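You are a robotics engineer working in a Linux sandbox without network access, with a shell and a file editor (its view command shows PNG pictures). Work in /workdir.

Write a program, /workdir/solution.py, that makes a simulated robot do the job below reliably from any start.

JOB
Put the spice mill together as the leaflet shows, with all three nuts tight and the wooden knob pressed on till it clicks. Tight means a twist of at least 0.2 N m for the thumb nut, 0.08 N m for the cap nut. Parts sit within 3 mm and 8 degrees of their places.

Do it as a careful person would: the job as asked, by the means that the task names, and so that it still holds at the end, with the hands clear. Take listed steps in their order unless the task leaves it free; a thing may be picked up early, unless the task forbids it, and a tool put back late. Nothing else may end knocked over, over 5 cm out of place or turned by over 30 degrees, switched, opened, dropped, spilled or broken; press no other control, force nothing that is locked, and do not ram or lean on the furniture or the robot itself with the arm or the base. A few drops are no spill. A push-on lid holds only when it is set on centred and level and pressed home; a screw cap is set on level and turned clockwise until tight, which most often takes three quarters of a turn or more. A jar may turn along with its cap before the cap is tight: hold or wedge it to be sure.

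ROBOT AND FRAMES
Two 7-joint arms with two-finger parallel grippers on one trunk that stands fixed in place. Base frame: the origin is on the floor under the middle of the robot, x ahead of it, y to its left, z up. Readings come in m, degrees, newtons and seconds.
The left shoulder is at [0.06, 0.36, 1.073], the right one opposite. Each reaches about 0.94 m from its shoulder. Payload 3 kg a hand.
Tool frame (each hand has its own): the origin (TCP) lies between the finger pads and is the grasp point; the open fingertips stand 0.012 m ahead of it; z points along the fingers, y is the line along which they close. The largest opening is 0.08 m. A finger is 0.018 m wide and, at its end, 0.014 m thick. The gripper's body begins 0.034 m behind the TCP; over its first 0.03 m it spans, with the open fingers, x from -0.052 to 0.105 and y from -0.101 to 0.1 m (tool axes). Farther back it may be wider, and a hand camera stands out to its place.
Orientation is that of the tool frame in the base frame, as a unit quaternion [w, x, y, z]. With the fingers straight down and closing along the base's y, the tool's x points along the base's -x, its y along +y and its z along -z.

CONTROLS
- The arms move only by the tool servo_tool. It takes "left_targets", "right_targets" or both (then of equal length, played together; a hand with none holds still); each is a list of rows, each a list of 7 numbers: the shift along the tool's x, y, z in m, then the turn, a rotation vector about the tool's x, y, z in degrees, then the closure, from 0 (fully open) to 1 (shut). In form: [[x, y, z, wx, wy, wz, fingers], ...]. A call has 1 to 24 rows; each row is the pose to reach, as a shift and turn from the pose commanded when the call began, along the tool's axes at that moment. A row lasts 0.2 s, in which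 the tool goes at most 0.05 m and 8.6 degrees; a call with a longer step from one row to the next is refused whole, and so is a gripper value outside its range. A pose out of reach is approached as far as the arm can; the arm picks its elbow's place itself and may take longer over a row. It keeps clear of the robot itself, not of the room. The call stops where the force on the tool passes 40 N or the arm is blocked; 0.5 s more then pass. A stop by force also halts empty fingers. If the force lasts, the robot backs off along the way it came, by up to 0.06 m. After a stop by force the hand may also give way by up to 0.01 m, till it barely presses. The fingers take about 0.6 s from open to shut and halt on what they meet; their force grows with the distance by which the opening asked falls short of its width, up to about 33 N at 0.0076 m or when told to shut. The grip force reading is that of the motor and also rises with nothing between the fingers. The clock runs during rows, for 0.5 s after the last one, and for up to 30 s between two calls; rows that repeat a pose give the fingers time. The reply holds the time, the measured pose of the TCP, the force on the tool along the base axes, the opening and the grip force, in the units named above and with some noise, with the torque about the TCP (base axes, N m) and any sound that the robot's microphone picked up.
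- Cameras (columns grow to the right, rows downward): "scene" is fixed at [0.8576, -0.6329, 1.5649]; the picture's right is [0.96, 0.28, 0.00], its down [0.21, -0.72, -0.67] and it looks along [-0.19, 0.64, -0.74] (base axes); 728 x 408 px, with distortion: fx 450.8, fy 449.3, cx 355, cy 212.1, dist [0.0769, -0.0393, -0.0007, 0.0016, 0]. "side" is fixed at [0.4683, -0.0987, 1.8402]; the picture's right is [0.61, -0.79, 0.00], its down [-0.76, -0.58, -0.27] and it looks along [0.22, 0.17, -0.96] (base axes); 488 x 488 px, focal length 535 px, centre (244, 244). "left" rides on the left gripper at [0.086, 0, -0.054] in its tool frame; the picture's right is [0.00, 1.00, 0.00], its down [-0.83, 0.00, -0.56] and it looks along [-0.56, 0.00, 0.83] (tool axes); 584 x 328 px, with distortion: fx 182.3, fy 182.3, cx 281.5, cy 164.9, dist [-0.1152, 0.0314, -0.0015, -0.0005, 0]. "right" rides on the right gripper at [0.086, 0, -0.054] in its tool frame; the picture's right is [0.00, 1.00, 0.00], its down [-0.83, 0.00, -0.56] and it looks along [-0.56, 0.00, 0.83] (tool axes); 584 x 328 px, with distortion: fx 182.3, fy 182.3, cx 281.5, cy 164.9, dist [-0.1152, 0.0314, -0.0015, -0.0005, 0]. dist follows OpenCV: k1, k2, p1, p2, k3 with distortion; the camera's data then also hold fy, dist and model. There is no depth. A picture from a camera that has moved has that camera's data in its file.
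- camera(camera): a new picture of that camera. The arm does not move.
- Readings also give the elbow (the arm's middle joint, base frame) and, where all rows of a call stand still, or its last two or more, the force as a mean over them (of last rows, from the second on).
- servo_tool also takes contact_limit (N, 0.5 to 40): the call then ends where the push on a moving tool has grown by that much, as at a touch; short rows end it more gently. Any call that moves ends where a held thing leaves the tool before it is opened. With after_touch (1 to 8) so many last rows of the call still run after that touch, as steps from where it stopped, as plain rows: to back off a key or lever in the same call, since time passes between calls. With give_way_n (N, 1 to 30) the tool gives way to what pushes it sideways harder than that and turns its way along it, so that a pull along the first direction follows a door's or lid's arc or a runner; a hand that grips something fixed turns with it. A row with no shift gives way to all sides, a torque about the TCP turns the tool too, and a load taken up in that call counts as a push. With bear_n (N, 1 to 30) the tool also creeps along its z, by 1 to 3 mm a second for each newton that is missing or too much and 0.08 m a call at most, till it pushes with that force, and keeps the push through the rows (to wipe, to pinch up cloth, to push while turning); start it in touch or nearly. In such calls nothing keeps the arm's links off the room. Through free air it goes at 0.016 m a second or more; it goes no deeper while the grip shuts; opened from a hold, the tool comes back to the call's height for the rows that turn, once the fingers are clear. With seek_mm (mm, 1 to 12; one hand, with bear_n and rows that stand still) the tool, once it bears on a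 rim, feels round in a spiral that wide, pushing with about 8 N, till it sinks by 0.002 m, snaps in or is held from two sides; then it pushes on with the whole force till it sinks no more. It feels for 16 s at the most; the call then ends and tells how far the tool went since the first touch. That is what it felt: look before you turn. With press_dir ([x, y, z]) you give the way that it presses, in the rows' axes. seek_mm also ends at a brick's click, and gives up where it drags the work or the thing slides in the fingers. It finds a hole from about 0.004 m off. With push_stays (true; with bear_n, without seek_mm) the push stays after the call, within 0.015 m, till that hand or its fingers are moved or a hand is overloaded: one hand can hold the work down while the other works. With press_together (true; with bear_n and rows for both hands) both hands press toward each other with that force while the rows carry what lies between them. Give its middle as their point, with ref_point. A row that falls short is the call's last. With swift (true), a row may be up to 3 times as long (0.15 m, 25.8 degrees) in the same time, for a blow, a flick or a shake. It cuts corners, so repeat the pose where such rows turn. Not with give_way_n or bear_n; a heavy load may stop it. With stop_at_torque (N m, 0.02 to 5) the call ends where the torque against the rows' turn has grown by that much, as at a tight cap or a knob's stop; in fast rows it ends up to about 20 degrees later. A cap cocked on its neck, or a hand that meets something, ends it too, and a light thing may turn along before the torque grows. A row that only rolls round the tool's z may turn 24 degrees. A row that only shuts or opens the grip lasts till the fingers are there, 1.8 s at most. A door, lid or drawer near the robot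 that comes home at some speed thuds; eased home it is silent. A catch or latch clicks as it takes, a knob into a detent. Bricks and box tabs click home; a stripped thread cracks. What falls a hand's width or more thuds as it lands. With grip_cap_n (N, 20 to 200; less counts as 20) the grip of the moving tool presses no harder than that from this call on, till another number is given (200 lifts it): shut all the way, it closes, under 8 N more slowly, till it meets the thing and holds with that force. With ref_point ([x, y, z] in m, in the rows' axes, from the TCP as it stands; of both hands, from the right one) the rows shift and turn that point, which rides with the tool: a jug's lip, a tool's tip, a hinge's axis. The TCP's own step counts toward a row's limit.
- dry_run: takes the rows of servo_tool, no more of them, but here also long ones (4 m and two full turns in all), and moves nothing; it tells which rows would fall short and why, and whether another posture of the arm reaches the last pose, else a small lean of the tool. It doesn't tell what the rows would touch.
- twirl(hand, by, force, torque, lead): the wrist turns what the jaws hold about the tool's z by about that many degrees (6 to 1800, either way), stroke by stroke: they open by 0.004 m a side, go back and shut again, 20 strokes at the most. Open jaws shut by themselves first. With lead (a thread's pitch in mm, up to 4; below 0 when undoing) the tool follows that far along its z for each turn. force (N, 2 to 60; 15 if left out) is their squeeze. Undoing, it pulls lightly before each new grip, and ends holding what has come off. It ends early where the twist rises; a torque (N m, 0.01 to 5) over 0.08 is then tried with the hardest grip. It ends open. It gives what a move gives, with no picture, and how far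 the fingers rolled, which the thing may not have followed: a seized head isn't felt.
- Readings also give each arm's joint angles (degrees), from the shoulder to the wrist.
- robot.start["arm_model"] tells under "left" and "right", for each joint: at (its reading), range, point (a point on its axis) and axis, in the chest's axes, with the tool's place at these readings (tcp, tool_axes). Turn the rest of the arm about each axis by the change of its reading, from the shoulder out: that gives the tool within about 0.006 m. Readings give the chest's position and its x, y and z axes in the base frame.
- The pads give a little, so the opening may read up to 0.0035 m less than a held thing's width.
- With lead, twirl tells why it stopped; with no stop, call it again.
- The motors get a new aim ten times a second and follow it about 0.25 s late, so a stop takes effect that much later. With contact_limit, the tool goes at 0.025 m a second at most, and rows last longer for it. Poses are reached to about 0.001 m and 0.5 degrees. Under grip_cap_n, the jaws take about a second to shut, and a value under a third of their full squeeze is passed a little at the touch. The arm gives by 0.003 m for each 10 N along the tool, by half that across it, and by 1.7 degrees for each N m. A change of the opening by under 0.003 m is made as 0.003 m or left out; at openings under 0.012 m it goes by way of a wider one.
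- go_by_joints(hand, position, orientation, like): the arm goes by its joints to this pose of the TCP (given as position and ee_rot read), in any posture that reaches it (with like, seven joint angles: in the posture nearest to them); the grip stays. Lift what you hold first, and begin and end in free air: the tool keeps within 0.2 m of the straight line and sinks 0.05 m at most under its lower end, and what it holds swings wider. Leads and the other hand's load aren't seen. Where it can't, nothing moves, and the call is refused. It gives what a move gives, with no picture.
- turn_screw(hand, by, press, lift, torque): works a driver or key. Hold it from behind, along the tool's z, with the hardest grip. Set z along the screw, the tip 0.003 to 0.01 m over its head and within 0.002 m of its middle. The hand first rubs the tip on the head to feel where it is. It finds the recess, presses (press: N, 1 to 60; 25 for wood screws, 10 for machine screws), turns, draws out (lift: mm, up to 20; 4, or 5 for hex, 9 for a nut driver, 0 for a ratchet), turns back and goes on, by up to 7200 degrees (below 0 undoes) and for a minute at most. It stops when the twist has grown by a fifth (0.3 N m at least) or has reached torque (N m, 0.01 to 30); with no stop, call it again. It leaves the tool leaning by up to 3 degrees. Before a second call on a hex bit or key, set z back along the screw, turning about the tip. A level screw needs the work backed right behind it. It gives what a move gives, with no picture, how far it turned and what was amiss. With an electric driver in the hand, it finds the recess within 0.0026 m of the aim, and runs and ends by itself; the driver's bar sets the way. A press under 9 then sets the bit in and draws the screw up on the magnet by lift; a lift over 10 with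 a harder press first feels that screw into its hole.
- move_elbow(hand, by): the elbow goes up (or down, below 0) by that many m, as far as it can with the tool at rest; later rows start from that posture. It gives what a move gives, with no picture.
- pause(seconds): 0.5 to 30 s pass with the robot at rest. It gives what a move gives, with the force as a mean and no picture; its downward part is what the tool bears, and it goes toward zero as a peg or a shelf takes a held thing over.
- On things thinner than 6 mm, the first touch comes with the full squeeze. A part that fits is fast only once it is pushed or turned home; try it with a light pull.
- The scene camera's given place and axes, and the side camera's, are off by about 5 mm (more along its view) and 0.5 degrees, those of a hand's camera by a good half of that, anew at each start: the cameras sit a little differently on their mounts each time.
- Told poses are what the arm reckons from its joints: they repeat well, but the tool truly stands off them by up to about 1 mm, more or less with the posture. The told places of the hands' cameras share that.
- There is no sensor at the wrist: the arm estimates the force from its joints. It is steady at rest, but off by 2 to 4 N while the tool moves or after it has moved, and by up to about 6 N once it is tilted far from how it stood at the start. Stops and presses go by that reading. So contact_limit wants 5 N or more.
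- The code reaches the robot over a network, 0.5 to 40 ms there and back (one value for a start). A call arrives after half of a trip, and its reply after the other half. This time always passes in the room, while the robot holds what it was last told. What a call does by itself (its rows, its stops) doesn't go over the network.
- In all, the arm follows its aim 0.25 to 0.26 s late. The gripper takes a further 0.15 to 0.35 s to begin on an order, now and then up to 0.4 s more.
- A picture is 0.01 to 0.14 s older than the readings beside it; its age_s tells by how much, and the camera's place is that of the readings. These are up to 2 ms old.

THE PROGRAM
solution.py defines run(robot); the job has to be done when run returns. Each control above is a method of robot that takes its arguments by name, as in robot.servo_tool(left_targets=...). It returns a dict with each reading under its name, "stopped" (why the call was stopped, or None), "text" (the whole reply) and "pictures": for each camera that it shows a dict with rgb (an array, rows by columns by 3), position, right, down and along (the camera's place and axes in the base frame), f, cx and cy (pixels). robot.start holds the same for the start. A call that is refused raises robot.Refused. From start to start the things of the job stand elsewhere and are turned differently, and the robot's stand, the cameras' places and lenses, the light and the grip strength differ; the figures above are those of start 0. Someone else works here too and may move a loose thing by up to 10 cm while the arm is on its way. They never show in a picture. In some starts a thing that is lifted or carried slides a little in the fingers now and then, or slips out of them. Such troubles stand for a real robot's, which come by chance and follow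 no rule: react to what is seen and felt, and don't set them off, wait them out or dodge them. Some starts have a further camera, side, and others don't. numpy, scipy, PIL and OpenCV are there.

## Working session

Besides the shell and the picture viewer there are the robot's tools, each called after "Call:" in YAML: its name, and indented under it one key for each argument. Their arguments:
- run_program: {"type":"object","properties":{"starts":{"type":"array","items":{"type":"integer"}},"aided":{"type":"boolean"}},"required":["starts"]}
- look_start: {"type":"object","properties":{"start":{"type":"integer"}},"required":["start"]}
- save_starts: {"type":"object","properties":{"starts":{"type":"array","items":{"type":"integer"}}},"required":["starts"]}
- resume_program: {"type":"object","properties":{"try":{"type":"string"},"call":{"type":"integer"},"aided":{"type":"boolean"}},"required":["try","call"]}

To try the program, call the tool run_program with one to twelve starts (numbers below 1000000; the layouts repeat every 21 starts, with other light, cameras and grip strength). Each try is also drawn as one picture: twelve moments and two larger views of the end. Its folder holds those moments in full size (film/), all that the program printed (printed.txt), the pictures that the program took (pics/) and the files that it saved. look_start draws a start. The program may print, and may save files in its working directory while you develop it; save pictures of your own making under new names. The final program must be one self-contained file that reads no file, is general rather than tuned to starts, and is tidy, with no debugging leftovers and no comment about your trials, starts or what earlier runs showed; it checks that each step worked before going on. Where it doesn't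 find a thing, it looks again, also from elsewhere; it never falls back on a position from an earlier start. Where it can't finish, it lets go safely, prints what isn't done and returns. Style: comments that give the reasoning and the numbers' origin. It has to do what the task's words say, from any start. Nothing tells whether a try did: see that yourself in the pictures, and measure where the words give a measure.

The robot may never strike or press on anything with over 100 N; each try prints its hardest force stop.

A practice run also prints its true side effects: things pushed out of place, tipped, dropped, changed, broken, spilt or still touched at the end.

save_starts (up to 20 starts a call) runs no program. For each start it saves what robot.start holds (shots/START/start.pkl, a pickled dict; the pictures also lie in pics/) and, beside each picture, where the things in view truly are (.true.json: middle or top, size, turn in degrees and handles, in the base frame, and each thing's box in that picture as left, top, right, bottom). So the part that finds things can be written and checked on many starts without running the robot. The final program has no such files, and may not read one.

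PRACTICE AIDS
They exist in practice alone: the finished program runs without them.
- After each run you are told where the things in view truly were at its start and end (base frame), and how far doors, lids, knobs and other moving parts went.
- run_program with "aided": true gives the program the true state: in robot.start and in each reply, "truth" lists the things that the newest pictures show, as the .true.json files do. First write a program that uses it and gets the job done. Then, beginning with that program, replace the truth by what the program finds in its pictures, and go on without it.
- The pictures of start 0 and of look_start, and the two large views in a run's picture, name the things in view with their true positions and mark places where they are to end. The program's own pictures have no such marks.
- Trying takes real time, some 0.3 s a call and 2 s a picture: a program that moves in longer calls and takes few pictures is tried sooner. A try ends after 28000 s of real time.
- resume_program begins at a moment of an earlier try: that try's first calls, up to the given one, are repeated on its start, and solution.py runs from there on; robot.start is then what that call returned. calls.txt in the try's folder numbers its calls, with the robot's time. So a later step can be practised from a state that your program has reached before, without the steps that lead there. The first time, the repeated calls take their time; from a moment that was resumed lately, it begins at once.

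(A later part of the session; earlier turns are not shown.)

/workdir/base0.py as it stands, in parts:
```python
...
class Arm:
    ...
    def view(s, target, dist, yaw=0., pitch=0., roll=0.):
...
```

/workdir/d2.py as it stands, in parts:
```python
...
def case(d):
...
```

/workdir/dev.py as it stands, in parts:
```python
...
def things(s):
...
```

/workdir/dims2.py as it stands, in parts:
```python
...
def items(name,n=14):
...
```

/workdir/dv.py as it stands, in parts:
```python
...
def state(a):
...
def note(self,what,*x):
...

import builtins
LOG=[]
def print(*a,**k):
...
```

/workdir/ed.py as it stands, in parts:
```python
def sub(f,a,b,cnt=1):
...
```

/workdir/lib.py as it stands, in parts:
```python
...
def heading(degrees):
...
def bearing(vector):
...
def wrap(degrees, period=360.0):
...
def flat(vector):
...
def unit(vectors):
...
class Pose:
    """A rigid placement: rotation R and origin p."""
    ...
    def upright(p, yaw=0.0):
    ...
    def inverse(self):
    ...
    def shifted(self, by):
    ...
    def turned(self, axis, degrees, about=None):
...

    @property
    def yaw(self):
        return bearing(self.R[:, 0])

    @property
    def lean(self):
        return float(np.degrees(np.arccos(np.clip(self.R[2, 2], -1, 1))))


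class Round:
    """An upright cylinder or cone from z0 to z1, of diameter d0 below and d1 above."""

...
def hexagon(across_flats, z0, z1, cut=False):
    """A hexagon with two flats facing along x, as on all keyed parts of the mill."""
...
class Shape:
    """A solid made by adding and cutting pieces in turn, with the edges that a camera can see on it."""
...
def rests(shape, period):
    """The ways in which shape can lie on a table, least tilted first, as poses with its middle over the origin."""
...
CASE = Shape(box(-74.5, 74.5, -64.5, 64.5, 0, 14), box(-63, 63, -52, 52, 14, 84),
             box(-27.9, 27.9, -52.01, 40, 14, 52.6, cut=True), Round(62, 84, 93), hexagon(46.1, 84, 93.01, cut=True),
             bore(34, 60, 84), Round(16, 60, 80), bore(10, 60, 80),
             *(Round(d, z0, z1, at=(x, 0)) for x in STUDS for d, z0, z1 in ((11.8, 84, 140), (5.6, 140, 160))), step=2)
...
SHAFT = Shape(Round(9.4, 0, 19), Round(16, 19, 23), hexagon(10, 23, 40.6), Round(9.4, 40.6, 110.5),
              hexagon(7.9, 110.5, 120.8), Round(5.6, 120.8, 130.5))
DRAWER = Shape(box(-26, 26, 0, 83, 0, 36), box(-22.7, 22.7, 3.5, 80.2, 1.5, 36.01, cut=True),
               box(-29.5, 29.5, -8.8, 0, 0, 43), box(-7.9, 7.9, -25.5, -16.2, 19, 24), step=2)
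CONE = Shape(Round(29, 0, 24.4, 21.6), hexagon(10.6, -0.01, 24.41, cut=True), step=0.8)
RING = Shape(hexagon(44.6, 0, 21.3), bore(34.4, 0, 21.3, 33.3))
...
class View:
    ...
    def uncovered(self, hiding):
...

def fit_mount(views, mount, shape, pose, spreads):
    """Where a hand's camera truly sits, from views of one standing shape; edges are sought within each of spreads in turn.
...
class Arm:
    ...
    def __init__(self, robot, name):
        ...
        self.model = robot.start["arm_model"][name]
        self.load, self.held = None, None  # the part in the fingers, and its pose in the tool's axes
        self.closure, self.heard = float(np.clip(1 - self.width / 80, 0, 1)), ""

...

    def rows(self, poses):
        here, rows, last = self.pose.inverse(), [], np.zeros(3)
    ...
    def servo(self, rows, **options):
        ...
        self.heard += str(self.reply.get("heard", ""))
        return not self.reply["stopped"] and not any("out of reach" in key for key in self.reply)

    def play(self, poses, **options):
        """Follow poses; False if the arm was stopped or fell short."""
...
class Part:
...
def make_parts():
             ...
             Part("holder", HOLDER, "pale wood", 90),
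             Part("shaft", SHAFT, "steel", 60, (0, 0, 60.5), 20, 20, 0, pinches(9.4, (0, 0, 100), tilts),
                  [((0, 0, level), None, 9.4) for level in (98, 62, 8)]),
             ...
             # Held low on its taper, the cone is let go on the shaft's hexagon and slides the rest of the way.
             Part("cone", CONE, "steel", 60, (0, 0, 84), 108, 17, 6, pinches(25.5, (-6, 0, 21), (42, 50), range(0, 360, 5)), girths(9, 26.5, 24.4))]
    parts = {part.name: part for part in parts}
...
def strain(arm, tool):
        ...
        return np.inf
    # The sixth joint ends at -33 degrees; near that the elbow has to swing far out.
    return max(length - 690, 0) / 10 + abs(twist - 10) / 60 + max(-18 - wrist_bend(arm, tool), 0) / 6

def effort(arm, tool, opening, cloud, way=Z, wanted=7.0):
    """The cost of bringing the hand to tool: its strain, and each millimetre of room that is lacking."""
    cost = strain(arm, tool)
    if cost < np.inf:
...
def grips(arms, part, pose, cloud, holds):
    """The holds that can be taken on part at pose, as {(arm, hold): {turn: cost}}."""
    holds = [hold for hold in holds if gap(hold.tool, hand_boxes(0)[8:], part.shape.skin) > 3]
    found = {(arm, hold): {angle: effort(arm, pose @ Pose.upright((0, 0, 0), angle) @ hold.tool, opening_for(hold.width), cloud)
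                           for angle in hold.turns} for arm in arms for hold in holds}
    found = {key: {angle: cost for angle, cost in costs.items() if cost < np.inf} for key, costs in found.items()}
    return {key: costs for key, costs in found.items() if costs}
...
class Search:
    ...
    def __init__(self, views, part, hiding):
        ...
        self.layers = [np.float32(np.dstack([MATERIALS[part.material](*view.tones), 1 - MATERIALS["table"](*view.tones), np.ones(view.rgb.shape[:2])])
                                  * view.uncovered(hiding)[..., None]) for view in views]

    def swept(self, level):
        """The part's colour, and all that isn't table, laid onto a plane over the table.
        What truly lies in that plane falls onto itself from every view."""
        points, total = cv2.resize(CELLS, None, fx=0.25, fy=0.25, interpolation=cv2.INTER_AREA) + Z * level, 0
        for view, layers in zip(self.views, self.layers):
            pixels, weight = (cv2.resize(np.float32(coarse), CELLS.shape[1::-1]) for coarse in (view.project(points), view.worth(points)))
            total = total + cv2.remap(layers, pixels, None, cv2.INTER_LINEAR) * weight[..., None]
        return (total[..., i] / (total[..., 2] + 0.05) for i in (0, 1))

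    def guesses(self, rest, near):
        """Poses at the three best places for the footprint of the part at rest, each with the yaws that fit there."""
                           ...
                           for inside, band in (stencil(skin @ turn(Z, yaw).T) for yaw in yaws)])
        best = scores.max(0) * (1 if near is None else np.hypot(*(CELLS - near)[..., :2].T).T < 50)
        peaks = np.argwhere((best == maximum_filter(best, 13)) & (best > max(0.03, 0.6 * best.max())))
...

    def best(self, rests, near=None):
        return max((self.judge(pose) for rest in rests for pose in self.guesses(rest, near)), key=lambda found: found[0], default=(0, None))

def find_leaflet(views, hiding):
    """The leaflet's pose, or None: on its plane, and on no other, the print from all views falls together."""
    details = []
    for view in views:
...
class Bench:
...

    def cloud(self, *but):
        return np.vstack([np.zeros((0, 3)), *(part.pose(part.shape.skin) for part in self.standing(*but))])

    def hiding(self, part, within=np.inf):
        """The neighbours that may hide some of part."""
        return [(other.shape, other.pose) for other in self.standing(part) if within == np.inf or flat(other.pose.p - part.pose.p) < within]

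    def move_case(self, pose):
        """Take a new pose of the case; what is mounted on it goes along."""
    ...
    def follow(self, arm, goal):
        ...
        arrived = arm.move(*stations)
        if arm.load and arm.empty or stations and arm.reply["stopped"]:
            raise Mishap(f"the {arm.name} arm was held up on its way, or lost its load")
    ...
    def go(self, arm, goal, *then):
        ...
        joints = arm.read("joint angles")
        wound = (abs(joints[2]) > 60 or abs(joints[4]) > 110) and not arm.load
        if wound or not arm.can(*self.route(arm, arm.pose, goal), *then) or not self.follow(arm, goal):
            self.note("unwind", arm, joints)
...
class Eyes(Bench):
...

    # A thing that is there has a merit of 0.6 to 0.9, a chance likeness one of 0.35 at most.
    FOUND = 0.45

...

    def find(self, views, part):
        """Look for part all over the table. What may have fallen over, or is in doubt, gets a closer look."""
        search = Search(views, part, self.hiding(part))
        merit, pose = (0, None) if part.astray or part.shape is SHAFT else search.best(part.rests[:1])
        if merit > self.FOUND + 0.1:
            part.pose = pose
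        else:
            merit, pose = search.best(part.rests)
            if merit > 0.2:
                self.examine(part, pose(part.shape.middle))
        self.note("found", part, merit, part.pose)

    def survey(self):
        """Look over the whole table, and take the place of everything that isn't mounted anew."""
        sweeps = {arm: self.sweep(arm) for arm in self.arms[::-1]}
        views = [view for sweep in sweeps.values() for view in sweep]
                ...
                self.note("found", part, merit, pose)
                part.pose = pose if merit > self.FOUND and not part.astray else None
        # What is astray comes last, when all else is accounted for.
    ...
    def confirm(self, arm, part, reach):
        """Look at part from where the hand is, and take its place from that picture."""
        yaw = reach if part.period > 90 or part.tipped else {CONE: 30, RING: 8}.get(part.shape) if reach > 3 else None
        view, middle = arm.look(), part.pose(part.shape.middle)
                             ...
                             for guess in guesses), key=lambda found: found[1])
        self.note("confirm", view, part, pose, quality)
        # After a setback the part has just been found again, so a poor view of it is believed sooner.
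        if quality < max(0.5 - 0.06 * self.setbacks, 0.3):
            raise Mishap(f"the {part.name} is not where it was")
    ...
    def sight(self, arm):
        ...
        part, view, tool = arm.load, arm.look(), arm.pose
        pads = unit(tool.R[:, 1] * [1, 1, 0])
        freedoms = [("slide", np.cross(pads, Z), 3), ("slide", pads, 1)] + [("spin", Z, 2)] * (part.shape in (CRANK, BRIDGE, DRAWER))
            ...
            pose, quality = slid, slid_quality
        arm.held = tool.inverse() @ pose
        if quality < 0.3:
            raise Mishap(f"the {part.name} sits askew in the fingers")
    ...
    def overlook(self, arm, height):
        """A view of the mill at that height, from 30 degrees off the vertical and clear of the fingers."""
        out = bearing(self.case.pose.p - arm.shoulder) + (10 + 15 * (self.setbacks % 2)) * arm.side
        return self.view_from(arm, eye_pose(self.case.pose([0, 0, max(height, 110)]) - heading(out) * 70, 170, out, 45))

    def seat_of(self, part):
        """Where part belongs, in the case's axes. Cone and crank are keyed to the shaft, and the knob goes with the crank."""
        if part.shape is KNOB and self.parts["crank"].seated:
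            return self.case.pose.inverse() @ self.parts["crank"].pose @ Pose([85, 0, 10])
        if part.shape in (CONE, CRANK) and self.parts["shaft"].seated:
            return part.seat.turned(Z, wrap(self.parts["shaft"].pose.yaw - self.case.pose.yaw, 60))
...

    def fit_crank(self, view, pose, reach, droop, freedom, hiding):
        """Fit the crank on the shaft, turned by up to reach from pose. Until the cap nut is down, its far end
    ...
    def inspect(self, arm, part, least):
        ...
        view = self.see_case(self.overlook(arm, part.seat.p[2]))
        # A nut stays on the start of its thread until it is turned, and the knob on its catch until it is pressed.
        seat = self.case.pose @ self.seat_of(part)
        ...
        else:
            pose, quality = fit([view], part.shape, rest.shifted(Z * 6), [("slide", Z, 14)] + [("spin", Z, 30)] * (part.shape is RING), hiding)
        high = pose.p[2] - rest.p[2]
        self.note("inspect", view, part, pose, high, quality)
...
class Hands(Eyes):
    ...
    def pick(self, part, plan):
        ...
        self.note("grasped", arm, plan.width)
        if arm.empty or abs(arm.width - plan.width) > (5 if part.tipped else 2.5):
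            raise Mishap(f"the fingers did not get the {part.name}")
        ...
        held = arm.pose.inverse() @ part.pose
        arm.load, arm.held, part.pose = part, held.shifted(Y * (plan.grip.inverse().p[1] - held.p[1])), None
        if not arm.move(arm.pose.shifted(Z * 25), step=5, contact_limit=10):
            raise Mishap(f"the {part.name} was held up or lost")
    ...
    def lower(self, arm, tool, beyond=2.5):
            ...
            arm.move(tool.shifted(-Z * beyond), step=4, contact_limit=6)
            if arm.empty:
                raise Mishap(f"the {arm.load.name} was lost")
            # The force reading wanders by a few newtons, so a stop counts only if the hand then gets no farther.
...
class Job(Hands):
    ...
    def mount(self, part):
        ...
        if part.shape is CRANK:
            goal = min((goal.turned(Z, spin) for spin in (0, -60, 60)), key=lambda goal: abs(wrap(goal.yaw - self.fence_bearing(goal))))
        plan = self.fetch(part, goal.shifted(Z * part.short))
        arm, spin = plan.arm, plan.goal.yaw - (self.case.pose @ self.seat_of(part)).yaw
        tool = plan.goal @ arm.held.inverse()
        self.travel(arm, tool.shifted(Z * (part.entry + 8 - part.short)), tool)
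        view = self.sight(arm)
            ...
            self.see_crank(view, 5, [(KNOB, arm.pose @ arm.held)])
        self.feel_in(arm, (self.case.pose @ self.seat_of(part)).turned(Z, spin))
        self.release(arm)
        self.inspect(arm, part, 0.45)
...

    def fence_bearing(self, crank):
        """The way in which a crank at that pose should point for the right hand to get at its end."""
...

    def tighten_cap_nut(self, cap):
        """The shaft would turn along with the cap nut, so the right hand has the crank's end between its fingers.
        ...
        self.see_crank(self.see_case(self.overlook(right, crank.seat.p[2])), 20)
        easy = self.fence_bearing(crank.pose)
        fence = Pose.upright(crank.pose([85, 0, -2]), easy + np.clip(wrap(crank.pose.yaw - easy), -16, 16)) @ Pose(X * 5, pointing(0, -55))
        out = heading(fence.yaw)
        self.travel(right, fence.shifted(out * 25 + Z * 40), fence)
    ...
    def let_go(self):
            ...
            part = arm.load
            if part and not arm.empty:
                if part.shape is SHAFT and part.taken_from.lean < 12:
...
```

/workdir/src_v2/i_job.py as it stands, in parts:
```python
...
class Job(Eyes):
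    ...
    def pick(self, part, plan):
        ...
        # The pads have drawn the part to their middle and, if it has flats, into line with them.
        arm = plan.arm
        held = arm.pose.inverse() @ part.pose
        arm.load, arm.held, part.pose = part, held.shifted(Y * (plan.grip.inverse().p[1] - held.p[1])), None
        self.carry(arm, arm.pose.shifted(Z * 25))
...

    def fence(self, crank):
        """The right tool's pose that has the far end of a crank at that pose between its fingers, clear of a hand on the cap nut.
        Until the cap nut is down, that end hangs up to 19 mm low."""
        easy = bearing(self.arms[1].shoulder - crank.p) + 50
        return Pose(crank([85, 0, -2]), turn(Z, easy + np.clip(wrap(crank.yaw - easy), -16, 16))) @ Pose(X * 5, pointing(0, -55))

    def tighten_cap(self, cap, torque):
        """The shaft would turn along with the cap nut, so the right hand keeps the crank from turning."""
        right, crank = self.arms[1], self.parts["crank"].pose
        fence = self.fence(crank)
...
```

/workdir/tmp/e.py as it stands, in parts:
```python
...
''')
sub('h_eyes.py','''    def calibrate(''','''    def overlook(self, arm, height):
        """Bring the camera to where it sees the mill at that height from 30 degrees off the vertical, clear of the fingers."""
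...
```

```bash
cd /workdir; cat > t7.py <<'E'
__name__='x'; exec(open('t3.py').read())
job,T=mkjob(0); r=job.arms[1]
for c in ((790,92),(790,150),(770,0),(740,100),(700,50),(805,160)):
    c=np.array([*c,912.]); b=bearing(r.shoulder-c); print(c,round(b))
    for off in (0,10,20,30,40,50,60,70,80):
        row=[]
        for dev in (-25,-16,0,16):
            f=Pose.upright(c+heading(b+off)*85-Z*2,b+off+dev)@Pose(X*5,pointing(0,-55)); h=f.shifted(heading(f.yaw)*25+Z*40)
            J=r.posture(f)
            row.append(f"{stretch(r.shoulder,f):.0f}/{stretch(r.shoulder,h):.0f} {None if J is None else J[4:].round().astype(int).tolist()}".ljust(30))
        print('  ',off,*row)
E
python3 t7.py; grep -h "mount left\|^  found case" runs/03[13]*/log.txt | cut -c1-120 | head -0; grep -h "fenced" runs/03*/log.txt | cut -c1-60
```

```text
[790.  92. 912.] -148
   0 565/538 [26, -10, 26]          562/532 [41, -19, -12]         561/529 [0, -24, 0]            562/532 [-42, -20, 13]        
   10 563/533 [37, -21, -13]         562/531 [13, -23, -5]          562/532 [-30, -22, 11]         568/542 [97, 18, -119]        
   20 566/535 [8, -23, -3]           566/535 [-16, -23, 6]          569/542 [-30, -12, -16]        584/562 [82, 27, -115]        
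   30 573/542 [-22, -21, 8]          574/545 [-36, -16, 2]          584/561 [84, 21, -114]         608/592 [70, 38, -112]        
   40 584/555 [-28, -13, -12]        589/563 [88, 16, -114]         608/590 [72, 32, -110]         641/631 [60, 49, -110]        
   50 601/576 [83, 18, -110]         611/590 [75, 27, -109]         640/627 [62, 44, -108]         681/676 [51, 63, -108]        
   60 626/606 [70, 29, -106]         641/625 [64, 38, -106]         678/671 [53, 57, -106]         724/725 None                  
   70 658/642 [60, 41, -103]         678/667 [54, 51, -103]         721/719 None                   770/776 None                  
   80 695/685 [51, 54, -100]         719/713 [44, 72, -95]          766/769 None                   817/827 None                  
[790. 150. 912.] -145
   0 597/570 [-89, 14, 112]         593/564 [29, -14, 5]           592/561 [0, -20, 0]            593/564 [-28, -14, -6]        
   10 594/564 [29, -15, 0]           593/562 [13, -19, -4]          594/563 [-27, -17, 5]          600/574 [86, 16, -111]        
   20 598/566 [8, -19, -2]           598/567 [-16, -18, 4]          601/573 [91, 11, -111]         615/594 [74, 26, -108]        
   30 604/574 [-20, -16, 4]          606/577 [94, 6, -111]          616/592 [74, 20, -106]         640/624 [64, 38, -106]        
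   40 615/587 [-15, -8, -26]         620/595 [75, 14, -104]         639/621 [65, 32, -104]         672/662 [55, 51, -104]        
   50 633/608 [70, 16, -100]         643/621 [66, 27, -101]         671/658 [57, 46, -102]         711/707 [47, 68, -100]        
   60 657/637 [61, 29, -98]          672/656 [57, 40, -99]          709/701 [49, 62, -98]          755/755 None                  
   70 689/673 [54, 43, -96]          708/698 [49, 56, -95]          751/749 None                   801/806 None                  
   80 726/715 None                   749/744 None                   797/799 None                   847/857 None                  
[770.   0. 912.] -153
   0 504/476 [68, -29, -32]         500/470 [37, -29, -11]         500/467 None                   500/470 [-37, -29, 11]        
   10 502/471 [30, -29, -7]          501/469 None                   501/470 [-19, -29, -2]         507/480 [-45, -16, -9]        
   20 505/473 None                   505/473 None                   508/480 [-61, -29, 29]         522/501 [94, 30, -125]        
   30 512/480 [-17, -29, 3]          513/483 [-46, -28, 20]         523/499 [99, 26, -126]         548/532 [80, 39, -122]        
   40 523/494 [-55, -27, 27]         528/502 [-33, -11, -24]        547/529 [83, 33, -121]         581/572 [68, 49, -119]        
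   50 540/515 [100, 22, -124]        550/529 [87, 28, -121]         580/567 [71, 44, -118]         621/617 [58, 59, -118]        
   60 565/545 [84, 30, -118]         581/565 [75, 38, -117]         619/612 [61, 54, -116]         665/667 [50, 71, -116]        
   70 597/582 [71, 40, -114]         618/608 [64, 49, -114]         662/660 [52, 66, -114]         711/718 [44, 88, -113]        
   80 635/625 [60, 50, -111]         659/654 [55, 60, -112]         707/711 [46, 81, -111]         758/768 None                  
[740. 100. 912.] -146
   0 528/501 [43, -15, 7]           525/495 [43, -27, -19]         524/492 [0, -28, 0]            525/495 [-43, -27, 19]        
   10 526/495 [36, -27, -15]         525/494 [12, -28, -5]          526/495 [-29, -27, 11]         531/505 [-33, -12, -22]       
   20 530/498 [7, -28, -3]           530/498 [-16, -27, 6]          532/504 [-70, -29, 42]         547/525 [90, 29, -121]        
   30 536/505 [-21, -26, 8]          538/508 [-49, -24, 22]         548/524 [95, 24, -122]         572/556 [76, 38, -118]        
   40 547/518 [-53, -21, 20]         552/526 [100, 20, -122]        572/553 [80, 33, -117]         605/595 [65, 49, -116]        
   50 565/539 [94, 20, -119]         575/553 [83, 28, -116]         604/591 [68, 44, -114]         645/641 [55, 60, -114]        
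   60 589/569 [79, 29, -114]         605/589 [71, 38, -113]         642/635 [58, 55, -112]         689/690 [48, 74, -112]        
   70 621/606 [66, 39, -110]         642/631 [60, 49, -110]         685/683 [50, 68, -110]         735/741 None                  
   80 659/649 [57, 51, -107]         683/678 [52, 62, -107]         730/734 None                   781/792 None                  
[700.  50. 912.] -147
   0 468/441 [55, -29, -15]         465/435 [11, -29, 25]          465/432 None                   465/435 [-11, -29, -24]       
   10 466/435 None                   466/433 None                   466/434 None                   471/445 [-64, -29, 21]        
   20 470/438 None                   470/438 None                   473/444 [-48, -29, 10]         487/466 [98, 32, -130]        
   30 477/445 None                   478/448 [-31, -29, -1]         488/464 [-33, -10, -32]        513/497 [84, 40, -126]        
   40 488/458 [-43, -29, 11]         492/466 [-49, -16, -6]         512/494 [89, 36, -126]         547/537 [72, 49, -124]        
   50 505/480 [106, 25, -129]        515/494 [94, 31, -126]         545/533 [76, 44, -123]         587/584 [61, 59, -122]        
   60 530/510 [90, 32, -124]         546/531 [80, 39, -122]         584/578 [65, 54, -121]         631/633 [52, 69, -121]        
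   70 563/548 [76, 40, -120]         583/574 [68, 49, -119]         628/627 [55, 64, -119]         677/684 [46, 82, -120]        
   80 601/592 [65, 50, -117]         625/621 [58, 59, -117]         673/677 [48, 76, -118]         724/735 None                  
[805. 160. 912.] -145
   0 615/588 [-79, 11, 105]         611/582 [21, -11, 14]          610/579 [0, -17, 0]            611/582 [91, 3, -109]         
   10 612/582 [22, -12, 8]           611/580 [12, -16, -2]          612/581 [-22, -14, -2]         617/592 [78, 14, -105]        
   20 615/584 [7, -16, -1]           615/585 [-14, -15, 2]          619/591 [78, 7, -104]          633/611 [69, 26, -103]        
   30 622/592 [-16, -14, -1]         623/595 [65, -3, -95]          634/610 [70, 20, -101]         657/641 [60, 39, -102]        
   40 633/605 [60, 0, -89]           638/612 [69, 15, -98]          657/638 [61, 33, -100]         690/679 [52, 53, -100]        
   50 650/625 [60, 15, -93]          660/639 [61, 28, -96]          689/675 [53, 47, -98]          729/724 None                  
   60 675/654 [57, 30, -93]          690/674 [54, 42, -94]          726/718 None                   772/772 None                  
   70 706/691 [50, 46, -90]          726/715 None                   769/766 None                   818/823 None                  
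   80 743/733 None                   766/761 None                   814/816 None                   864/874 None                  
  fenced t=1032 p=[777.3   5.9 903.7] F=[0.  0.9 1.4] Mz=0.0
  fenced t=1009 p=[744.    6.3 909.5] F=[ 2.5  2.1 -0.6] Mz=
  fenced t=1683 p=[717.8 -29.  910.3] F=[ 2.  -0.   0.2] Mz=
  fenced t=999 p=[807.6  -3.4 910.3] F=[ 2.7  1.4 -2.2] Mz=-
  fenced t=1197 p=[811.5   3.4 910.4] F=[-0.1  1.5 -1. ] Mz=
  fenced t=1410 p=[820.2   1.5 909.9] F=[-0.1 -0.   1. ] Mz=
  fenced t=1137 p=[747.5 -20.4 909.9] F=[-2.3 -0.5 -1.2] Mz=
  fenced t=1159 p=[710.8  -5.7 909.5] F=[ 0.2  1.  -3.8] Mz=
  fenced t=1331 p=[749.9  -4.6 910. ] F=[-0.9  0.5 -0.7] Mz=
  fenced t=1520 p=[757.8  -3.  909.7] F=[ 0.5 -1.   1.9] Mz=
```

```bash
cd /workdir; cp -r src src_033; cat > e_.py <<'E'
from ed import *
# models
sub('b_models.py','''CONE = Shape(Round(29, 0, 24.4, 21.6), hexagon(10.6, -0.01, 24.41, cut=True), step=0.8)''','''CONE = Shape(Round(29, 0, 24, 20.5), hexagon(10.6, -0.01, 24.01, cut=True), step=0.8)''')
sub('b_models.py','''DRAWER = Shape(''','''SHAFT_TOP = Shape(Round(9.4, 106, 110.5), hexagon(7.9, 110.5, 120.8), Round(5.6, 120.8, 130.5), step=0.4)
DRAWER = Shape(''')
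# fit from several turns
sub('c_view.py','''def fit_mount(''','''def fit_best(view, shape, guesses, freedoms, hiding=()):
    """The best of the fits from several guesses. Faint edges, such as a hexagon's, are matched only from close by."""
    return max((fit([view], shape, guess, freedoms, hiding) for guess in guesses), key=lambda found: found[1])


def fit_mount(''')
# arm
sub('d_arm.py','''        self.load, self.held = None, None  # the part in the fingers, and its pose in the tool's axes
''','''        self.load, self.held, self.girth = None, None, 0.0  # the part in the fingers, its pose in the tool's axes, and its width
''')
between('d_arm.py','''    @property
    def empty(self):''','''    def rows(''','''    @property
    def lost(self):
        """Whether the load has left the jaws: they are shut (the hopper's wall reads 3 mm) or on something else."""
        return self.load is not None and (self.width < 1.5 or abs(self.width - self.girth) > max(3, 0.15 * self.girth))

    @property
    def short(self):
        """Whether the last move ended at a limit of the arm."""
        return any("out of reach" in key for key in self.reply)

''')
sub('d_arm.py','''not any("out of reach" in key for key in self.reply)

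    def play''','''not self.short

    def play''')
# plan
sub('e_plan.py','''Part("shaft", SHAFT, "steel", 60,''','''Part("shaft", SHAFT, "steel", 10,''')
sub('e_plan.py','''girths(9, 26.5, 24.4)''','''girths(9, 26, 24)''')
between('e_plan.py','''    # The sixth joint ends at -33''','''

def effort''','''    # The sixth joint ends at -33 degrees. At 0 the wrist is straight, and may flip over and wind up to its stops;
    # fingers that point down, or to the arm's own side, keep it bent.
    bend = wrist_bend(arm, tool)
    aside = np.degrees(np.arcsin(tool.R[:, 2] @ heading(bearing(tool.p - arm.shoulder) + 90 * arm.side)))
    return max(length - 690, 0) / 10 + abs(twist - 15) / 60 + max(18 - max(bend, aside), 0) / 8 + max(-18 - bend, 0) / 6
''')
sub('e_plan.py','''    holds = [hold for hold in holds if gap(hold.tool, hand_boxes(0)[8:], part.shape.skin) > 3]
''','''    holds = [hold for hold in holds if gap(hold.tool, hand_boxes(0)[8:], part.shape.skin) > 3]
    if pose.lean > 12:  # a fallen part may be in the way of a hand that comes down to it
        cloud = np.vstack([cloud, pose(part.shape.skin)])
''')
# find
sub('f_find.py','''                                  * view.uncovered(hiding)[..., None]) for view in views]
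''','''                                  * view.uncovered(hiding)[..., None]) for view in views]

    @cached_property
    def vacant(self):
        """The cells that no known thing stands on, or leans over as the leaflet does."""
        taken = np.zeros(CELLS.shape[:2], np.uint8)
        for shape, pose in self.hiding:
            for corners in shape.corners:
                cells = np.rint((pose(corners) - CELLS[0, 0])[:, 1::-1] / CELL).astype(np.int32)
                cv2.fillConvexPoly(taken, cv2.convexHull(cells), 1)
        return taken == 0
''')
sub('f_find.py','''        best = scores.max(0) * (1 if near''','''        best = scores.max(0) * (self.vacant | (self.part.shape is CASE)) * (1 if near''')
between('f_find.py','''    def best(self, rests, near=None):''','''

def find_leaflet''','''    def ranked(self, rests, near=None):
        """The merits and poses of all guesses, best first."""
        return sorted((self.judge(pose) for rest in rests for pose in self.guesses(rest, near)), key=lambda found: -found[0])

    def best(self, rests, near=None):
        return next(iter(self.ranked(rests, near)), (0, None))
''')
# bench
between('g_bench.py','''    def cloud(self, *but):''','''    def hiding(''','''    def cloud(self, *but):
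        """Points all over the things. One that was taken and is now astray may be anywhere, but most likely at its seat."""
        unseen = [part for part in self.parts.values() if part.pose is None and part.astray and part.taken_from and part not in but]
        return np.vstack([np.zeros((0, 3)), *(part.pose(part.shape.skin) for part in self.standing(*but)),
                          *((self.case.pose @ self.seat_of(part))(part.shape.skin) for part in unseen)])

''')
s=open('src/h_eyes.py').read(); i=s.index('    def seat_of('); j=s.index('    def fit_crank(')
block=s[i:j]; open('src/h_eyes.py','w').write(s[:i]+s[j:])
sub('g_bench.py','''    def move_case(''',block+'''    def move_case(''')
sub('g_bench.py','if arm.load and arm.empty or stations','if arm.lost or stations')
sub('g_bench.py','''        wound = (abs(joints[2]) > 60 or abs(joints[4]) > 110) and not arm.load
        if wound or not''','''        wound = abs(joints[2]) > 60 or abs(joints[4]) > 110 or then and (abs(joints[2]) > 45 or abs(joints[4]) > 100 or joints[5] < 0)
        if wound and not arm.load or not''')
# eyes
sub('h_eyes.py','''    # A thing that is there has a merit of 0.6 to 0.9, a chance likeness one of 0.35 at most.
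    FOUND = 0.45''','''    # A thing that is there has a merit of 0.6 to 0.9, a chance likeness or a shadow one of 0.5 at most.
    FOUND = 0.52''')
between('h_eyes.py','''    def find(self, views, part):''','''    def survey(''','''    def find(self, views, part):
        """Look for part all over the table. What may have fallen over, or is in doubt, gets a closer look."""
        search, examined = Search(views, part, self.hiding(part)), []
        merit, pose = (0, None) if part.astray or part.shape is SHAFT else search.best(part.rests[:1])
        if merit > self.FOUND + 0.04:
            part.pose = pose
        else:
            for merit, pose in search.ranked(part.rests):
                spot = pose(part.shape.middle)
                if part.pose is None and merit > 0.2 and len(examined) < 3 and all(flat(spot - other) > 40 for other in examined):
                    examined.append(spot)
                    self.examine(part, spot)
        self.note("found", part, merit, part.pose)

''')
sub('h_eyes.py','''                part.pose = pose if merit > self.FOUND and not part.astray else None''','''                part.pose = pose if merit > self.FOUND + 0.04 and not part.astray else None''')
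between('h_eyes.py','''        yaw = reach if part.period > 90''','''        self.note("confirm", view, part, pose, quality)
        # After''','''        view, middle, guesses, freedoms = arm.look(), part.pose(part.shape.middle), [part.pose], on_top(reach)
        if part.period > 90 or part.tipped or part.period == 60 and reach > 3:
            freedoms.append(("spin", Z, reach, middle))
        if reach > 3 and not part.tipped and part.shape is CONE:
            guesses = [part.pose.turned(Z, spin) for spin in (0, -15, 15, 30)]
        if reach > 3 and not part.tipped and part.shape is CRANK:  # from afar its two ends look alike
            guesses.append(part.pose.turned(Z, 180, part.pose([41.5, 0, 0])))
        pose, quality = fit_best(view, part.shape, guesses, freedoms, self.hiding(part, 130))
''')
sub('h_eyes.py','''        # After a setback the part has just been found again, so a poor view of it is believed sooner.
        if quality < max(0.5 - 0.06 * self.setbacks, 0.3):''','''        # Bright steel shows its edges poorly. After a setback the part has just been found again, so a poor view is believed sooner.
        if quality < max((0.42 if part.shape is SHAFT else 0.5) - 0.06 * self.setbacks, 0.3):''')
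between('h_eyes.py','''        pads = unit(tool.R[:, 1] * [1, 1, 0])''','''        arm.held = tool.inverse() @ pose
        if quality < 0.3''','''        pads, guess = unit(tool.R[:, 1] * [1, 1, 0]), tool @ arm.held
        freedoms = [("slide", np.cross(pads, Z), 3), ("slide", pads, 1)] + [("spin", Z, 2)] * (part.shape in (CRANK, BRIDGE, DRAWER))
        if part.shape is CONE:
            # It tapers by 1 in 3, so the jaws' width tells how far it has slid down in them.
            guess = guess.shifted(Z * 3 * min(arm.width - arm.girth + 0.3, 0))
            pose, quality = fit_best(view, CONE, [guess.turned(Z, spin) for spin in (0, -15, 15, 30)], [*freedoms, ("spin", Z, 8)])
            self.note("sight", view, arm, pose, quality, pose, quality)
        else:
            pose, quality = fit([view], part.shape, guess, freedoms)
            # Its height shows only in its size, so a slide in the fingers is believed only where it fits clearly better.
            slid, slid_quality = fit([view], part.shape, guess.shifted(-Z * 3), [*freedoms, ("slide", Z, 6)])
            self.note("sight", view, arm, pose, quality, slid, slid_quality)
            if slid.p[2] < pose.p[2] - 3 and slid_quality > quality + 0.12:
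                pose, quality = slid, slid_quality
        if part.shape is SHAFT:  # only from so near does the small hexagon show how it is turned
            top, _ = fit_best(view, SHAFT_TOP, [pose.turned(Z, spin) for spin in range(-30, 30, 10)],
                              [("slide", np.cross(pads, Z), 1.5), ("slide", pads, 1), ("spin", Z, 5), ("slide", Z, 1.5)])
            self.note("shaft yaw", wrap(top.yaw - pose.yaw), _)
            pose = pose.turned(Z, top.yaw - pose.yaw)
''')
sub('h_eyes.py','''+ (10 + 15 * (self.setbacks % 2)) * arm.side''','''+ (25 + 15 * (self.setbacks % 2)) * arm.side''')
sub('h_eyes.py','''        # A nut stays on the start''','''        if part.shape is KNOB and self.parts["crank"].seated:
            self.see_crank(view, 20, [(KNOB, self.case.pose @ self.seat_of(part))])
        # A nut stays on the start''')
sub('h_eyes.py','''            pose, quality = fit([view], part.shape, rest.shifted(Z * 6), [("slide", Z, 14)] + [("spin", Z, 30)] * (part.shape is RING), hiding)
''','''            freedoms = [("spin", Z, 30)] if part.shape is RING else on_top(1.5) if part.shape is KNOB else []
            pose, quality = fit([view], part.shape, rest, [("slide", Z, 3), *freedoms], hiding)
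            raised, raised_quality = fit([view], part.shape, rest.shifted(Z * 6), [("slide", Z, 14), *freedoms], hiding)
            if raised_quality > quality + 0.08:
                pose, quality = raised, raised_quality
''')
# hands
sub('i_hands.py','if arm.empty or abs(arm.width - plan.width)','if arm.width < 1.5 or abs(arm.width - plan.width)')
sub('i_hands.py','''        arm.load, arm.held, part.pose = part, held.shifted(Y * (plan.grip.inverse().p[1] - held.p[1])), None
''','''        arm.load, arm.held, arm.girth = part, held.shifted(Y * (plan.grip.inverse().p[1] - held.p[1])), arm.width
        part.pose, part.astray = None, False
''')
sub('i_hands.py','''            if arm.empty:
                raise Mishap(f"the {arm.load.name} was lost")''','''            if arm.lost or arm.short:
                raise Mishap(f"the {arm.load.name} was lost, or the arm fell short")''')
# job
sub('j_job.py','''key=lambda goal: abs(wrap(goal.yaw - self.fence_bearing(goal))))''','''key=lambda goal: self.fence(goal)[0])''')
sub('j_job.py','''        arm, spin = plan.arm, plan.goal.yaw - (self.case.pose @ self.seat_of(part)).yaw
        tool = plan.goal @ arm.held.inverse()
''','''        arm = plan.arm
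        tool = plan.goal @ arm.held.inverse()
''')
sub('j_job.py','''        self.feel_in(arm, (self.case.pose @ self.seat_of(part)).turned(Z, spin))
''','''        # Of all the turns at which the part fits, take the nearest to how it is held.
        seat = self.case.pose @ self.seat_of(part)
        spin = (arm.pose @ arm.held).yaw - seat.yaw
        self.feel_in(arm, seat.turned(Z, spin - wrap(spin, 60 if part.shape is CRANK else part.period)))
''')
sub('j_job.py','''            if arm.empty:
                raise Mishap("the drawer was lost")''','''            if arm.lost:
                raise Mishap("the drawer was lost")''')
sub('j_job.py','if part and not arm.empty:','if part and not arm.lost:')
between('j_job.py','''    def fence_bearing(''','''    def tighten_cap_nut''','''    def fence(self, crank):
        """The cost and the pose of the right hand round the end of a crank at that pose. Its wrist bends best
        at 45 degrees to the line from its shoulder, and up to 24 degrees off the crank its fingertips clear the bar."""
        shoulder = self.arms[1].shoulder
        poses = {skew: Pose.upright(crank([85, 0, -2]), crank.yaw + skew) @ Pose(X * 5, pointing(0, -55)) for skew in range(-24, 25, 4)}
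        return min(((abs(wrap(pose.yaw - bearing(shoulder - crank.p) - 45)) / 5 + abs(skew) / 10 + max(stretch(shoulder, pose) - 690, 0), pose)
                    for skew, pose in poses.items()), key=lambda option: option[0])

''')
sub('j_job.py','''        easy = self.fence_bearing(crank.pose)
        fence = Pose.upright(crank.pose([85, 0, -2]), easy + np.clip(wrap(crank.pose.yaw - easy), -16, 16)) @ Pose(X * 5, pointing(0, -55))
''','''        fence = self.fence(crank.pose)[1]
''')
sub('dv.py','''import builtins''','''_servo=Arm.servo
def servo(self,rows,**o):
    ok=_servo(self,rows,**o); r=self.reply
    if self.short or 'passed' in str(r['stopped']) or 'blocked' in str(r['stopped']) or 'thud' in str(r.get('heard')):
        print('  !!',self.name,'<'.join(f.name for f in traceback.extract_stack()[-7:-1][::-1]),state(self),self.read('joint angles'))
    return ok
Arm.servo=servo
import builtins''')
E
python3 e_.py; ./mk.sh; grep -n "\.empty" lib.py; sed -n '/def seat_of/,/def move_case/p' lib.py; grep -h "torque asked\|passed" runs/033_start27/log.txt | cut -c1-200 | head -5; grep -n "passed" runs/033_start27/*.txt | cut -c1-300 | head
```

```text
    def seat_of(self, part):
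        """Where part belongs, in the case's axes. Cone and crank are keyed to the shaft, and the knob goes with the crank."""
        if part.shape is KNOB and self.parts["crank"].seated:
            return self.case.pose.inverse() @ self.parts["crank"].pose @ Pose([85, 0, 10])
        if part.shape in (CONE, CRANK) and self.parts["shaft"].seated:
            return part.seat.turned(Z, wrap(self.parts["shaft"].pose.yaw - self.case.pose.yaw, 60))
        return part.seat

    def over_seat(self, part):
        return part.entry > 0 and flat(part.pose.p - self.case.pose(self.seat_of(part).p)) < 10 and part.pose.p[2] > TABLE + 50

    def move_case(self, pose):
  twirl t=851 p=[777.8  40.7 906.4] F=[ 0.3 -0.3  0.2] Mz=0.06 w=40.5 g=0.1 the twist at the wrist rose to the torque asked fo {'fingers rolled': 53.0, 'strokes': 2} 2140.0
  twirl t=865 p=[777.6  39.5 906.7] F=[-1.  -0.2 -2.9] Mz=0.04 w=40.5 g=0.1 the twist at the wrist rose to the torque asked fo {'fingers rolled': 2.0, 'strokes': 2} 2193.0
  twirl t=1055 p=[776.9 139.3 907.9] F=[-0.5 -0.3  0.4] Mz=0.00 w=40.5 g=0.2 the twist at the wrist rose to the torque asked fo {'fingers rolled': 55.0, 'strokes': 2} 2140.0
  twirl t=1070 p=[776.8 140.1 907.3] F=[-0.3  0.   0.7] Mz=0.14 w=39.5 g=0.1 the twist at the wrist rose to the torque asked fo {'fingers rolled': 1.0, 'strokes': 2} 2195.0
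  twirl t=1502 p=[777.7  89.6 938.7] F=[0.3 0.1 1.2] Mz=0.06 w=39.8 g=0.2 the twist at the wrist rose to the torque asked fo {'fingers rolled': 49.0, 'strokes': 2} 2160.0
```

```bash
cd /workdir; cat t6.py; (python3 t3.py 0 1 2 3 4 5 6 7 8 9 10 > o1.txt 2>&1 & python3 t3.py 11 12 13 14 15 16 17 18 19 20 > o2.txt 2>&1; wait); cat o1.txt o2.txt
```

```text
import sys,glob,re
exec(open('lib.py').read()); exec(open('dv.py').read().split('import builtins')[0])
order=["shaft","cone","ring","hopper","bridge","bush","thumb nut","second thumb nut","spacer","crank","cap nut","knob"]
res={}
for d in sorted(glob.glob('runs/031_*')):
    P=make_parts(); last=None; seated=[]
    for name in order:
        fs=sorted(glob.glob(f'{d}/v???_inspect_{name}.pkl')); ss=sorted(glob.glob(f'{d}/v???_sight_{name}.pkl'))
        if not fs: break
        v=loadv(fs[-1]); s=loadv(ss[-1]); case=Pose(s.meta[3],s.meta[4]); part=P[name]; pose=Pose(v.meta[1],v.meta[2])
        out=[]
        for view in (v,last):
            if view is None: out.append('   -   '); continue
            c,_=fit([view],CASE,case,on_top(3,1.5),seated)
            rest=Pose.upright(pose.p*[1,1,0]+Z*(TABLE+part.seat.p[2]+{NUT:6,CAP:6,KNOB:3}.get(part.shape,0)),pose.yaw)
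            hid=[(CASE,c),*seated]
            start,fr=rest.shifted(Z*6),[("slide",Z,14)]
            if name=='crank': start,fr=start.turned(rest.R[:,1],7),[*fr,("spin",rest.R[:,1],7),("spin",Z,4)]
            p,q=fit([view],part.shape,start,fr,hid)
            mask=view.silhouette(part.shape,p); col=MATERIALS[part.material](*view.tones)
            out.append(f"{q:.2f} h{p.p[2]-rest.p[2]:5.1f} c{col[mask>0].mean():.2f}")
        res.setdefault(name,[]).append(' / '.join(out))
        last=v; seated.append((part.shape,pose))
for k,r in res.items():
    print(k); [print('    ',x) for x in r]
0 14s bridge 9
1 13s crank 10
2 11s 
3 13s (rake)
4 12s (rake) crank 10
5 14s 
6 17s (rake) (bridge aside 8 lean 0)
7 13s (rake) (bridge aside 6 lean 0)
8 16s 
9 13s bridge 10
10 13s bridge 11
11 13s 
12 20s (cone aside 5 lean 0) (bridge aside 7 lean 0) bridge 11
13 14s (hopper aside 0 lean 0) cone 9 ring 9 (rake) bridge 11
14 12s cone 12 bridge 10
15 15s (bridge aside 6 lean 0)
16 17s (rake) (bridge aside 3 lean 0)
17 11s bridge 12
18 12s (rake) bridge 9
19 13s cone 12 (bridge aside 7 lean 0)
20 18s (hopper aside 2 lean 0) (cone aside 7 lean 0) (rake) bridge 11
```

```bash
cd /workdir; ls runs/033_start27 | grep -v pkl; head -c 1500 runs/033_start27/printed.txt; grep -n -i "stop" runs/033_start27/calls.txt | grep -v "as much as" | cut -c1-250 | head; head -5 runs/033_start27/calls.txt | cut -c1-200; (python3 t4.py 1 hopper cone ring bush "thumb nut" spacer > o1.txt 2>&1 & python3 t4.py 2 hopper shaft drawer crank knob "cap nut" bridge > o2.txt 2>&1; wait); cat o1.txt o2.txt | cut -c1-200
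```

```text
calls.txt
film
film.png
log.txt
pics
printed.txt
solution.py
the spice mill is put together | mishaps 2
1 1.2 s servo_tool
2 1.2 s dry_run
3 3.8 s servo_tool
4 3.8 s dry_run
5 9.1 s servo_tool
15 hopper lean 74 at [647. 329.] foot -68 11s (hopper aside 34 lean 74) (hopper aside 31 lean 74) (hopper aside 31 lean 74) (hopper aside 31 lean 74) (hopper aside 31 lean 74) (hopper aside 31 lean 74
19 hopper lean 74 at [733. 254.] foot -33 7s (hopper aside 34 lean 73) (hopper aside 33 lean 73) (hopper aside 33 lean 73) (hopper aside 33 lean 73) (hopper aside 33 lean 73) (hopper aside 33 lean 73)
13 hopper lean 180 at [608. 212.] foot 14 12s (hopper aside 42 lean 98) (hopper aside 32 lean 74) (hopper aside 31 lean 74) (hopper aside 31 lean 74) (hopper aside 31 lean 74) (hopper aside 31 lean 74
11 hopper lean 180 at [692. 236.] foot -71 13s (hopper aside 41 lean 100) (hopper aside 31 lean 74) (hopper aside 31 lean 74) (hopper aside 31 lean 74) (hopper aside 31 lean 74) (hopper aside 31 lean 
20 cone lean 100 at [876. 364.] foot 81 27s (cone aside 38 lean 100) (cone aside 34 lean 100) (cone aside 34 lean 100) (cone aside 34 lean 100) (cone aside 34 lean 100) (cone aside 34 lean 100) (cone 
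2 cone lean 100 at [ 746. -120.] foot -122 38s (cone aside 36 lean 100) (cone aside 34 lean 100) (cone aside 34 lean 100) (cone aside 34 lean 100) (cone aside 34 lean 100) (cone aside 34 lean 100) (co
6 cone lean 180 at [611.  59.] foot -15 8s (cone aside 45 lean 115) (cone aside 16 lean 20) ok 3 tilt 42
20 cone lean 180 at [617. 136.] foot 127 8s (cone aside 42 lean 115) (cone aside 20 lean 18) ok 3 tilt 42
16 ring lean 90 at [832. 293.] foot 136 0s !!!no hand can get at the ring
5 ring lean 90 at [ 721. -114.] foot -177 2s (ring aside 8 lean 170) ok 5 tilt 42
5 bush lean 68 at [ 831. -120.] foot -103 8s (bush aside 34 lean 67) (bush aside 5 lean 0) ok 4 tilt 35
15 bush lean 68 at [768. 250.] foot 167 6s (bush aside 36 lean 68) (bush aside 6 lean 0) ok 4 tilt 35
18 bush lean 90 at [746. 303.] foot -28 3s (bush aside 15 lean 10) ok 4 tilt 35
3 bush lean 90 at [ 783. -120.] foot 97 3s (bush aside 14 lean 10) ok 4 tilt 35
18 bush lean 180 at [ 833. -257.] foot 117 7s (bush aside 50 lean 115) (bush aside 14 lean 8) ok 4 tilt 35
4 bush lean 180 at [ 794. -179.] foot -37 6s (bush aside 48 lean 115) (bush aside 16 lean 8) ok 4 tilt 35
13 thumb nut lean 90 at [ 724. -221.] foot 48 6s (thumb nut aside 34 lean 90) (thumb nut aside 18 lean 8) ok 1 tilt 25
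5 thumb nut lean 90 at [712. 201.] foot 55 9s (thumb nut aside 37 lean 90) (thumb nut aside 17 lean 10) ok 1 tilt 35
3 thumb nut lean 180 at [843. 130.] foot 112 3s !!!no hand can get at the thumb nut
9 thumb nut lean 180 at [ 879. -135.] foot -88 6s (thumb nut aside 42 lean 100) (thumb nut aside 32 lean 90) (thumb nut aside 21 lean 8) ok 1 tilt 35
18 spacer lean 90 at [708.  -9.] foot 59 5s (spacer aside 20 lean 10) ok 0 tilt 35
5 spacer lean 90 at [809. -54.] foot -19 5s (spacer aside 46 lean 90) (spacer aside 20 lean 10) ok 1 tilt 35
2 hopper lean 74 at [693. 153.] foot 22 2s !!!no hand can get at the hopper
6 hopper lean 74 at [650.   9.] foot 61 11s (hopper aside 39 lean 74) (hopper aside 32 lean 74) (hopper aside 31 lean 74) (hopper aside 31 lean 74) (hopper aside 31 lean 74) (hopper aside 31 lean 74) 
19 hopper lean 180 at [777. 358.] foot 66 14s (hopper aside 40 lean 100) (hopper aside 31 lean 74) (hopper aside 31 lean 74) (hopper aside 31 lean 74) (hopper aside 31 lean 74) (hopper aside 31 lean 7
8 hopper lean 180 at [743. 306.] foot 99 12s (hopper aside 42 lean 100) (hopper aside 31 lean 74) (hopper aside 31 lean 74) (hopper aside 31 lean 74) (hopper aside 31 lean 74) (hopper aside 31 lean 74
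20 shaft lean 92 at [879.  75.] foot 70 1s !!!no hand can get at the shaft
6 shaft lean 92 at [ 613. -285.] foot -107 1s ok 5 tilt 57
10 drawer lean 90 at [721. 336.] foot 41 1s !!!no hand can get at the drawer
14 drawer lean 90 at [ 611. -250.] foot 73 0s !!!no hand can get at the drawer
12 drawer lean 90 at [ 706. -182.] foot -118 2s (drawer aside 40 lean 89) (drawer aside 4 lean 0) ok 2 tilt 45
9 drawer lean 90 at [ 675. -277.] foot 118 1s (drawer aside 1 lean 0) ok 2 tilt 45
10 drawer lean 90 at [ 650. -185.] foot -21 1s !!!no hand can get at the drawer
2 drawer lean 90 at [ 627. -269.] foot 146 0s !!!no hand can get at the drawer
17 drawer lean 175 at [ 665. -274.] foot 119 3s (drawer aside 41 lean 93) (drawer aside 40 lean 91) (drawer aside 4 lean 0) ok 2 tilt 45
14 drawer lean 175 at [ 713. -223.] foot -126 2s (drawer aside 54 lean 110) (drawer aside 3 lean 0) ok 3 tilt 35
20 crank lean 90 at [ 750. -174.] foot 9 15s (crank aside 36 lean 90) (crank aside 36 lean 90) (crank aside 36 lean 90) (crank aside 36 lean 90) (crank aside 36 lean 90) (crank aside 36 lean 90) (cran
13 crank lean 90 at [ 633. -178.] foot -116 4s (crank aside 38 lean 90) (crank aside 11 lean 10) ok 3 tilt 10
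17 crank lean 90 at [ 677. -109.] foot 84 24s (crank aside 40 lean 90) (crank aside 36 lean 90) (crank aside 36 lean 90) (crank aside 36 lean 90) (crank aside 36 lean 90) (crank aside 36 lean 90) (cra
6 crank lean 90 at [656. -89.] foot -64 17s (crank aside 36 lean 90) (crank aside 36 lean 90) (crank aside 36 lean 90) (crank aside 36 lean 90) (crank aside 36 lean 90) (crank aside 36 lean 90) (crank
6 crank lean 170 at [ 820. -217.] foot -72 0s !!!no hand can get at the crank
3 crank lean 170 at [643. 183.] foot -49 0s !!!no hand can get at the crank
9 knob lean 81 at [603. -62.] foot 100 5s (knob aside 6 lean 1) ok 1 tilt 35
4 knob lean 81 at [824. -47.] foot 125 0s !!!no hand can get at the knob
0 knob lean 180 at [ 746. -125.] foot -22 6s (knob aside 47 lean 100) (knob aside 6 lean 1) ok 1 tilt 35
1 knob lean 180 at [662. 308.] foot -71 6s (knob aside 43 lean 100) (knob aside 10 lean 16) ok 1 tilt 35
16 cap nut lean 90 at [688.  31.] foot -155 13s (cap nut aside 45 lean 90) (cap nut aside 34 lean 90) (cap nut aside 20 lean 8) ok 0 tilt 35
2 cap nut lean 90 at [679. 187.] foot -142 6s (cap nut aside 39 lean 90) (cap nut aside 18 lean 10) ok 1 tilt 35
8 cap nut lean 180 at [828. 167.] foot -43 1s !!!no hand can get at the cap nut
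9 cap nut lean 180 at [710. 195.] foot 37 9s (cap nut aside 46 lean 100) (cap nut aside 25 lean 8) ok 1 tilt 35
18 bridge lean 90 at [688.  13.] foot 80 0s (rake) (rake) (rake) (rake) (rake) (rake) (rake) (rake) (rake) (rake) (rake) (rake) !!!the bridge could not be taken
19 bridge lean 90 at [826. 329.] foot 114 0s (rake) (rake) (rake) (rake) (rake) (rake) (rake) (rake) (rake) (rake) (rake) (rake) !!!the bridge could not be taken
```

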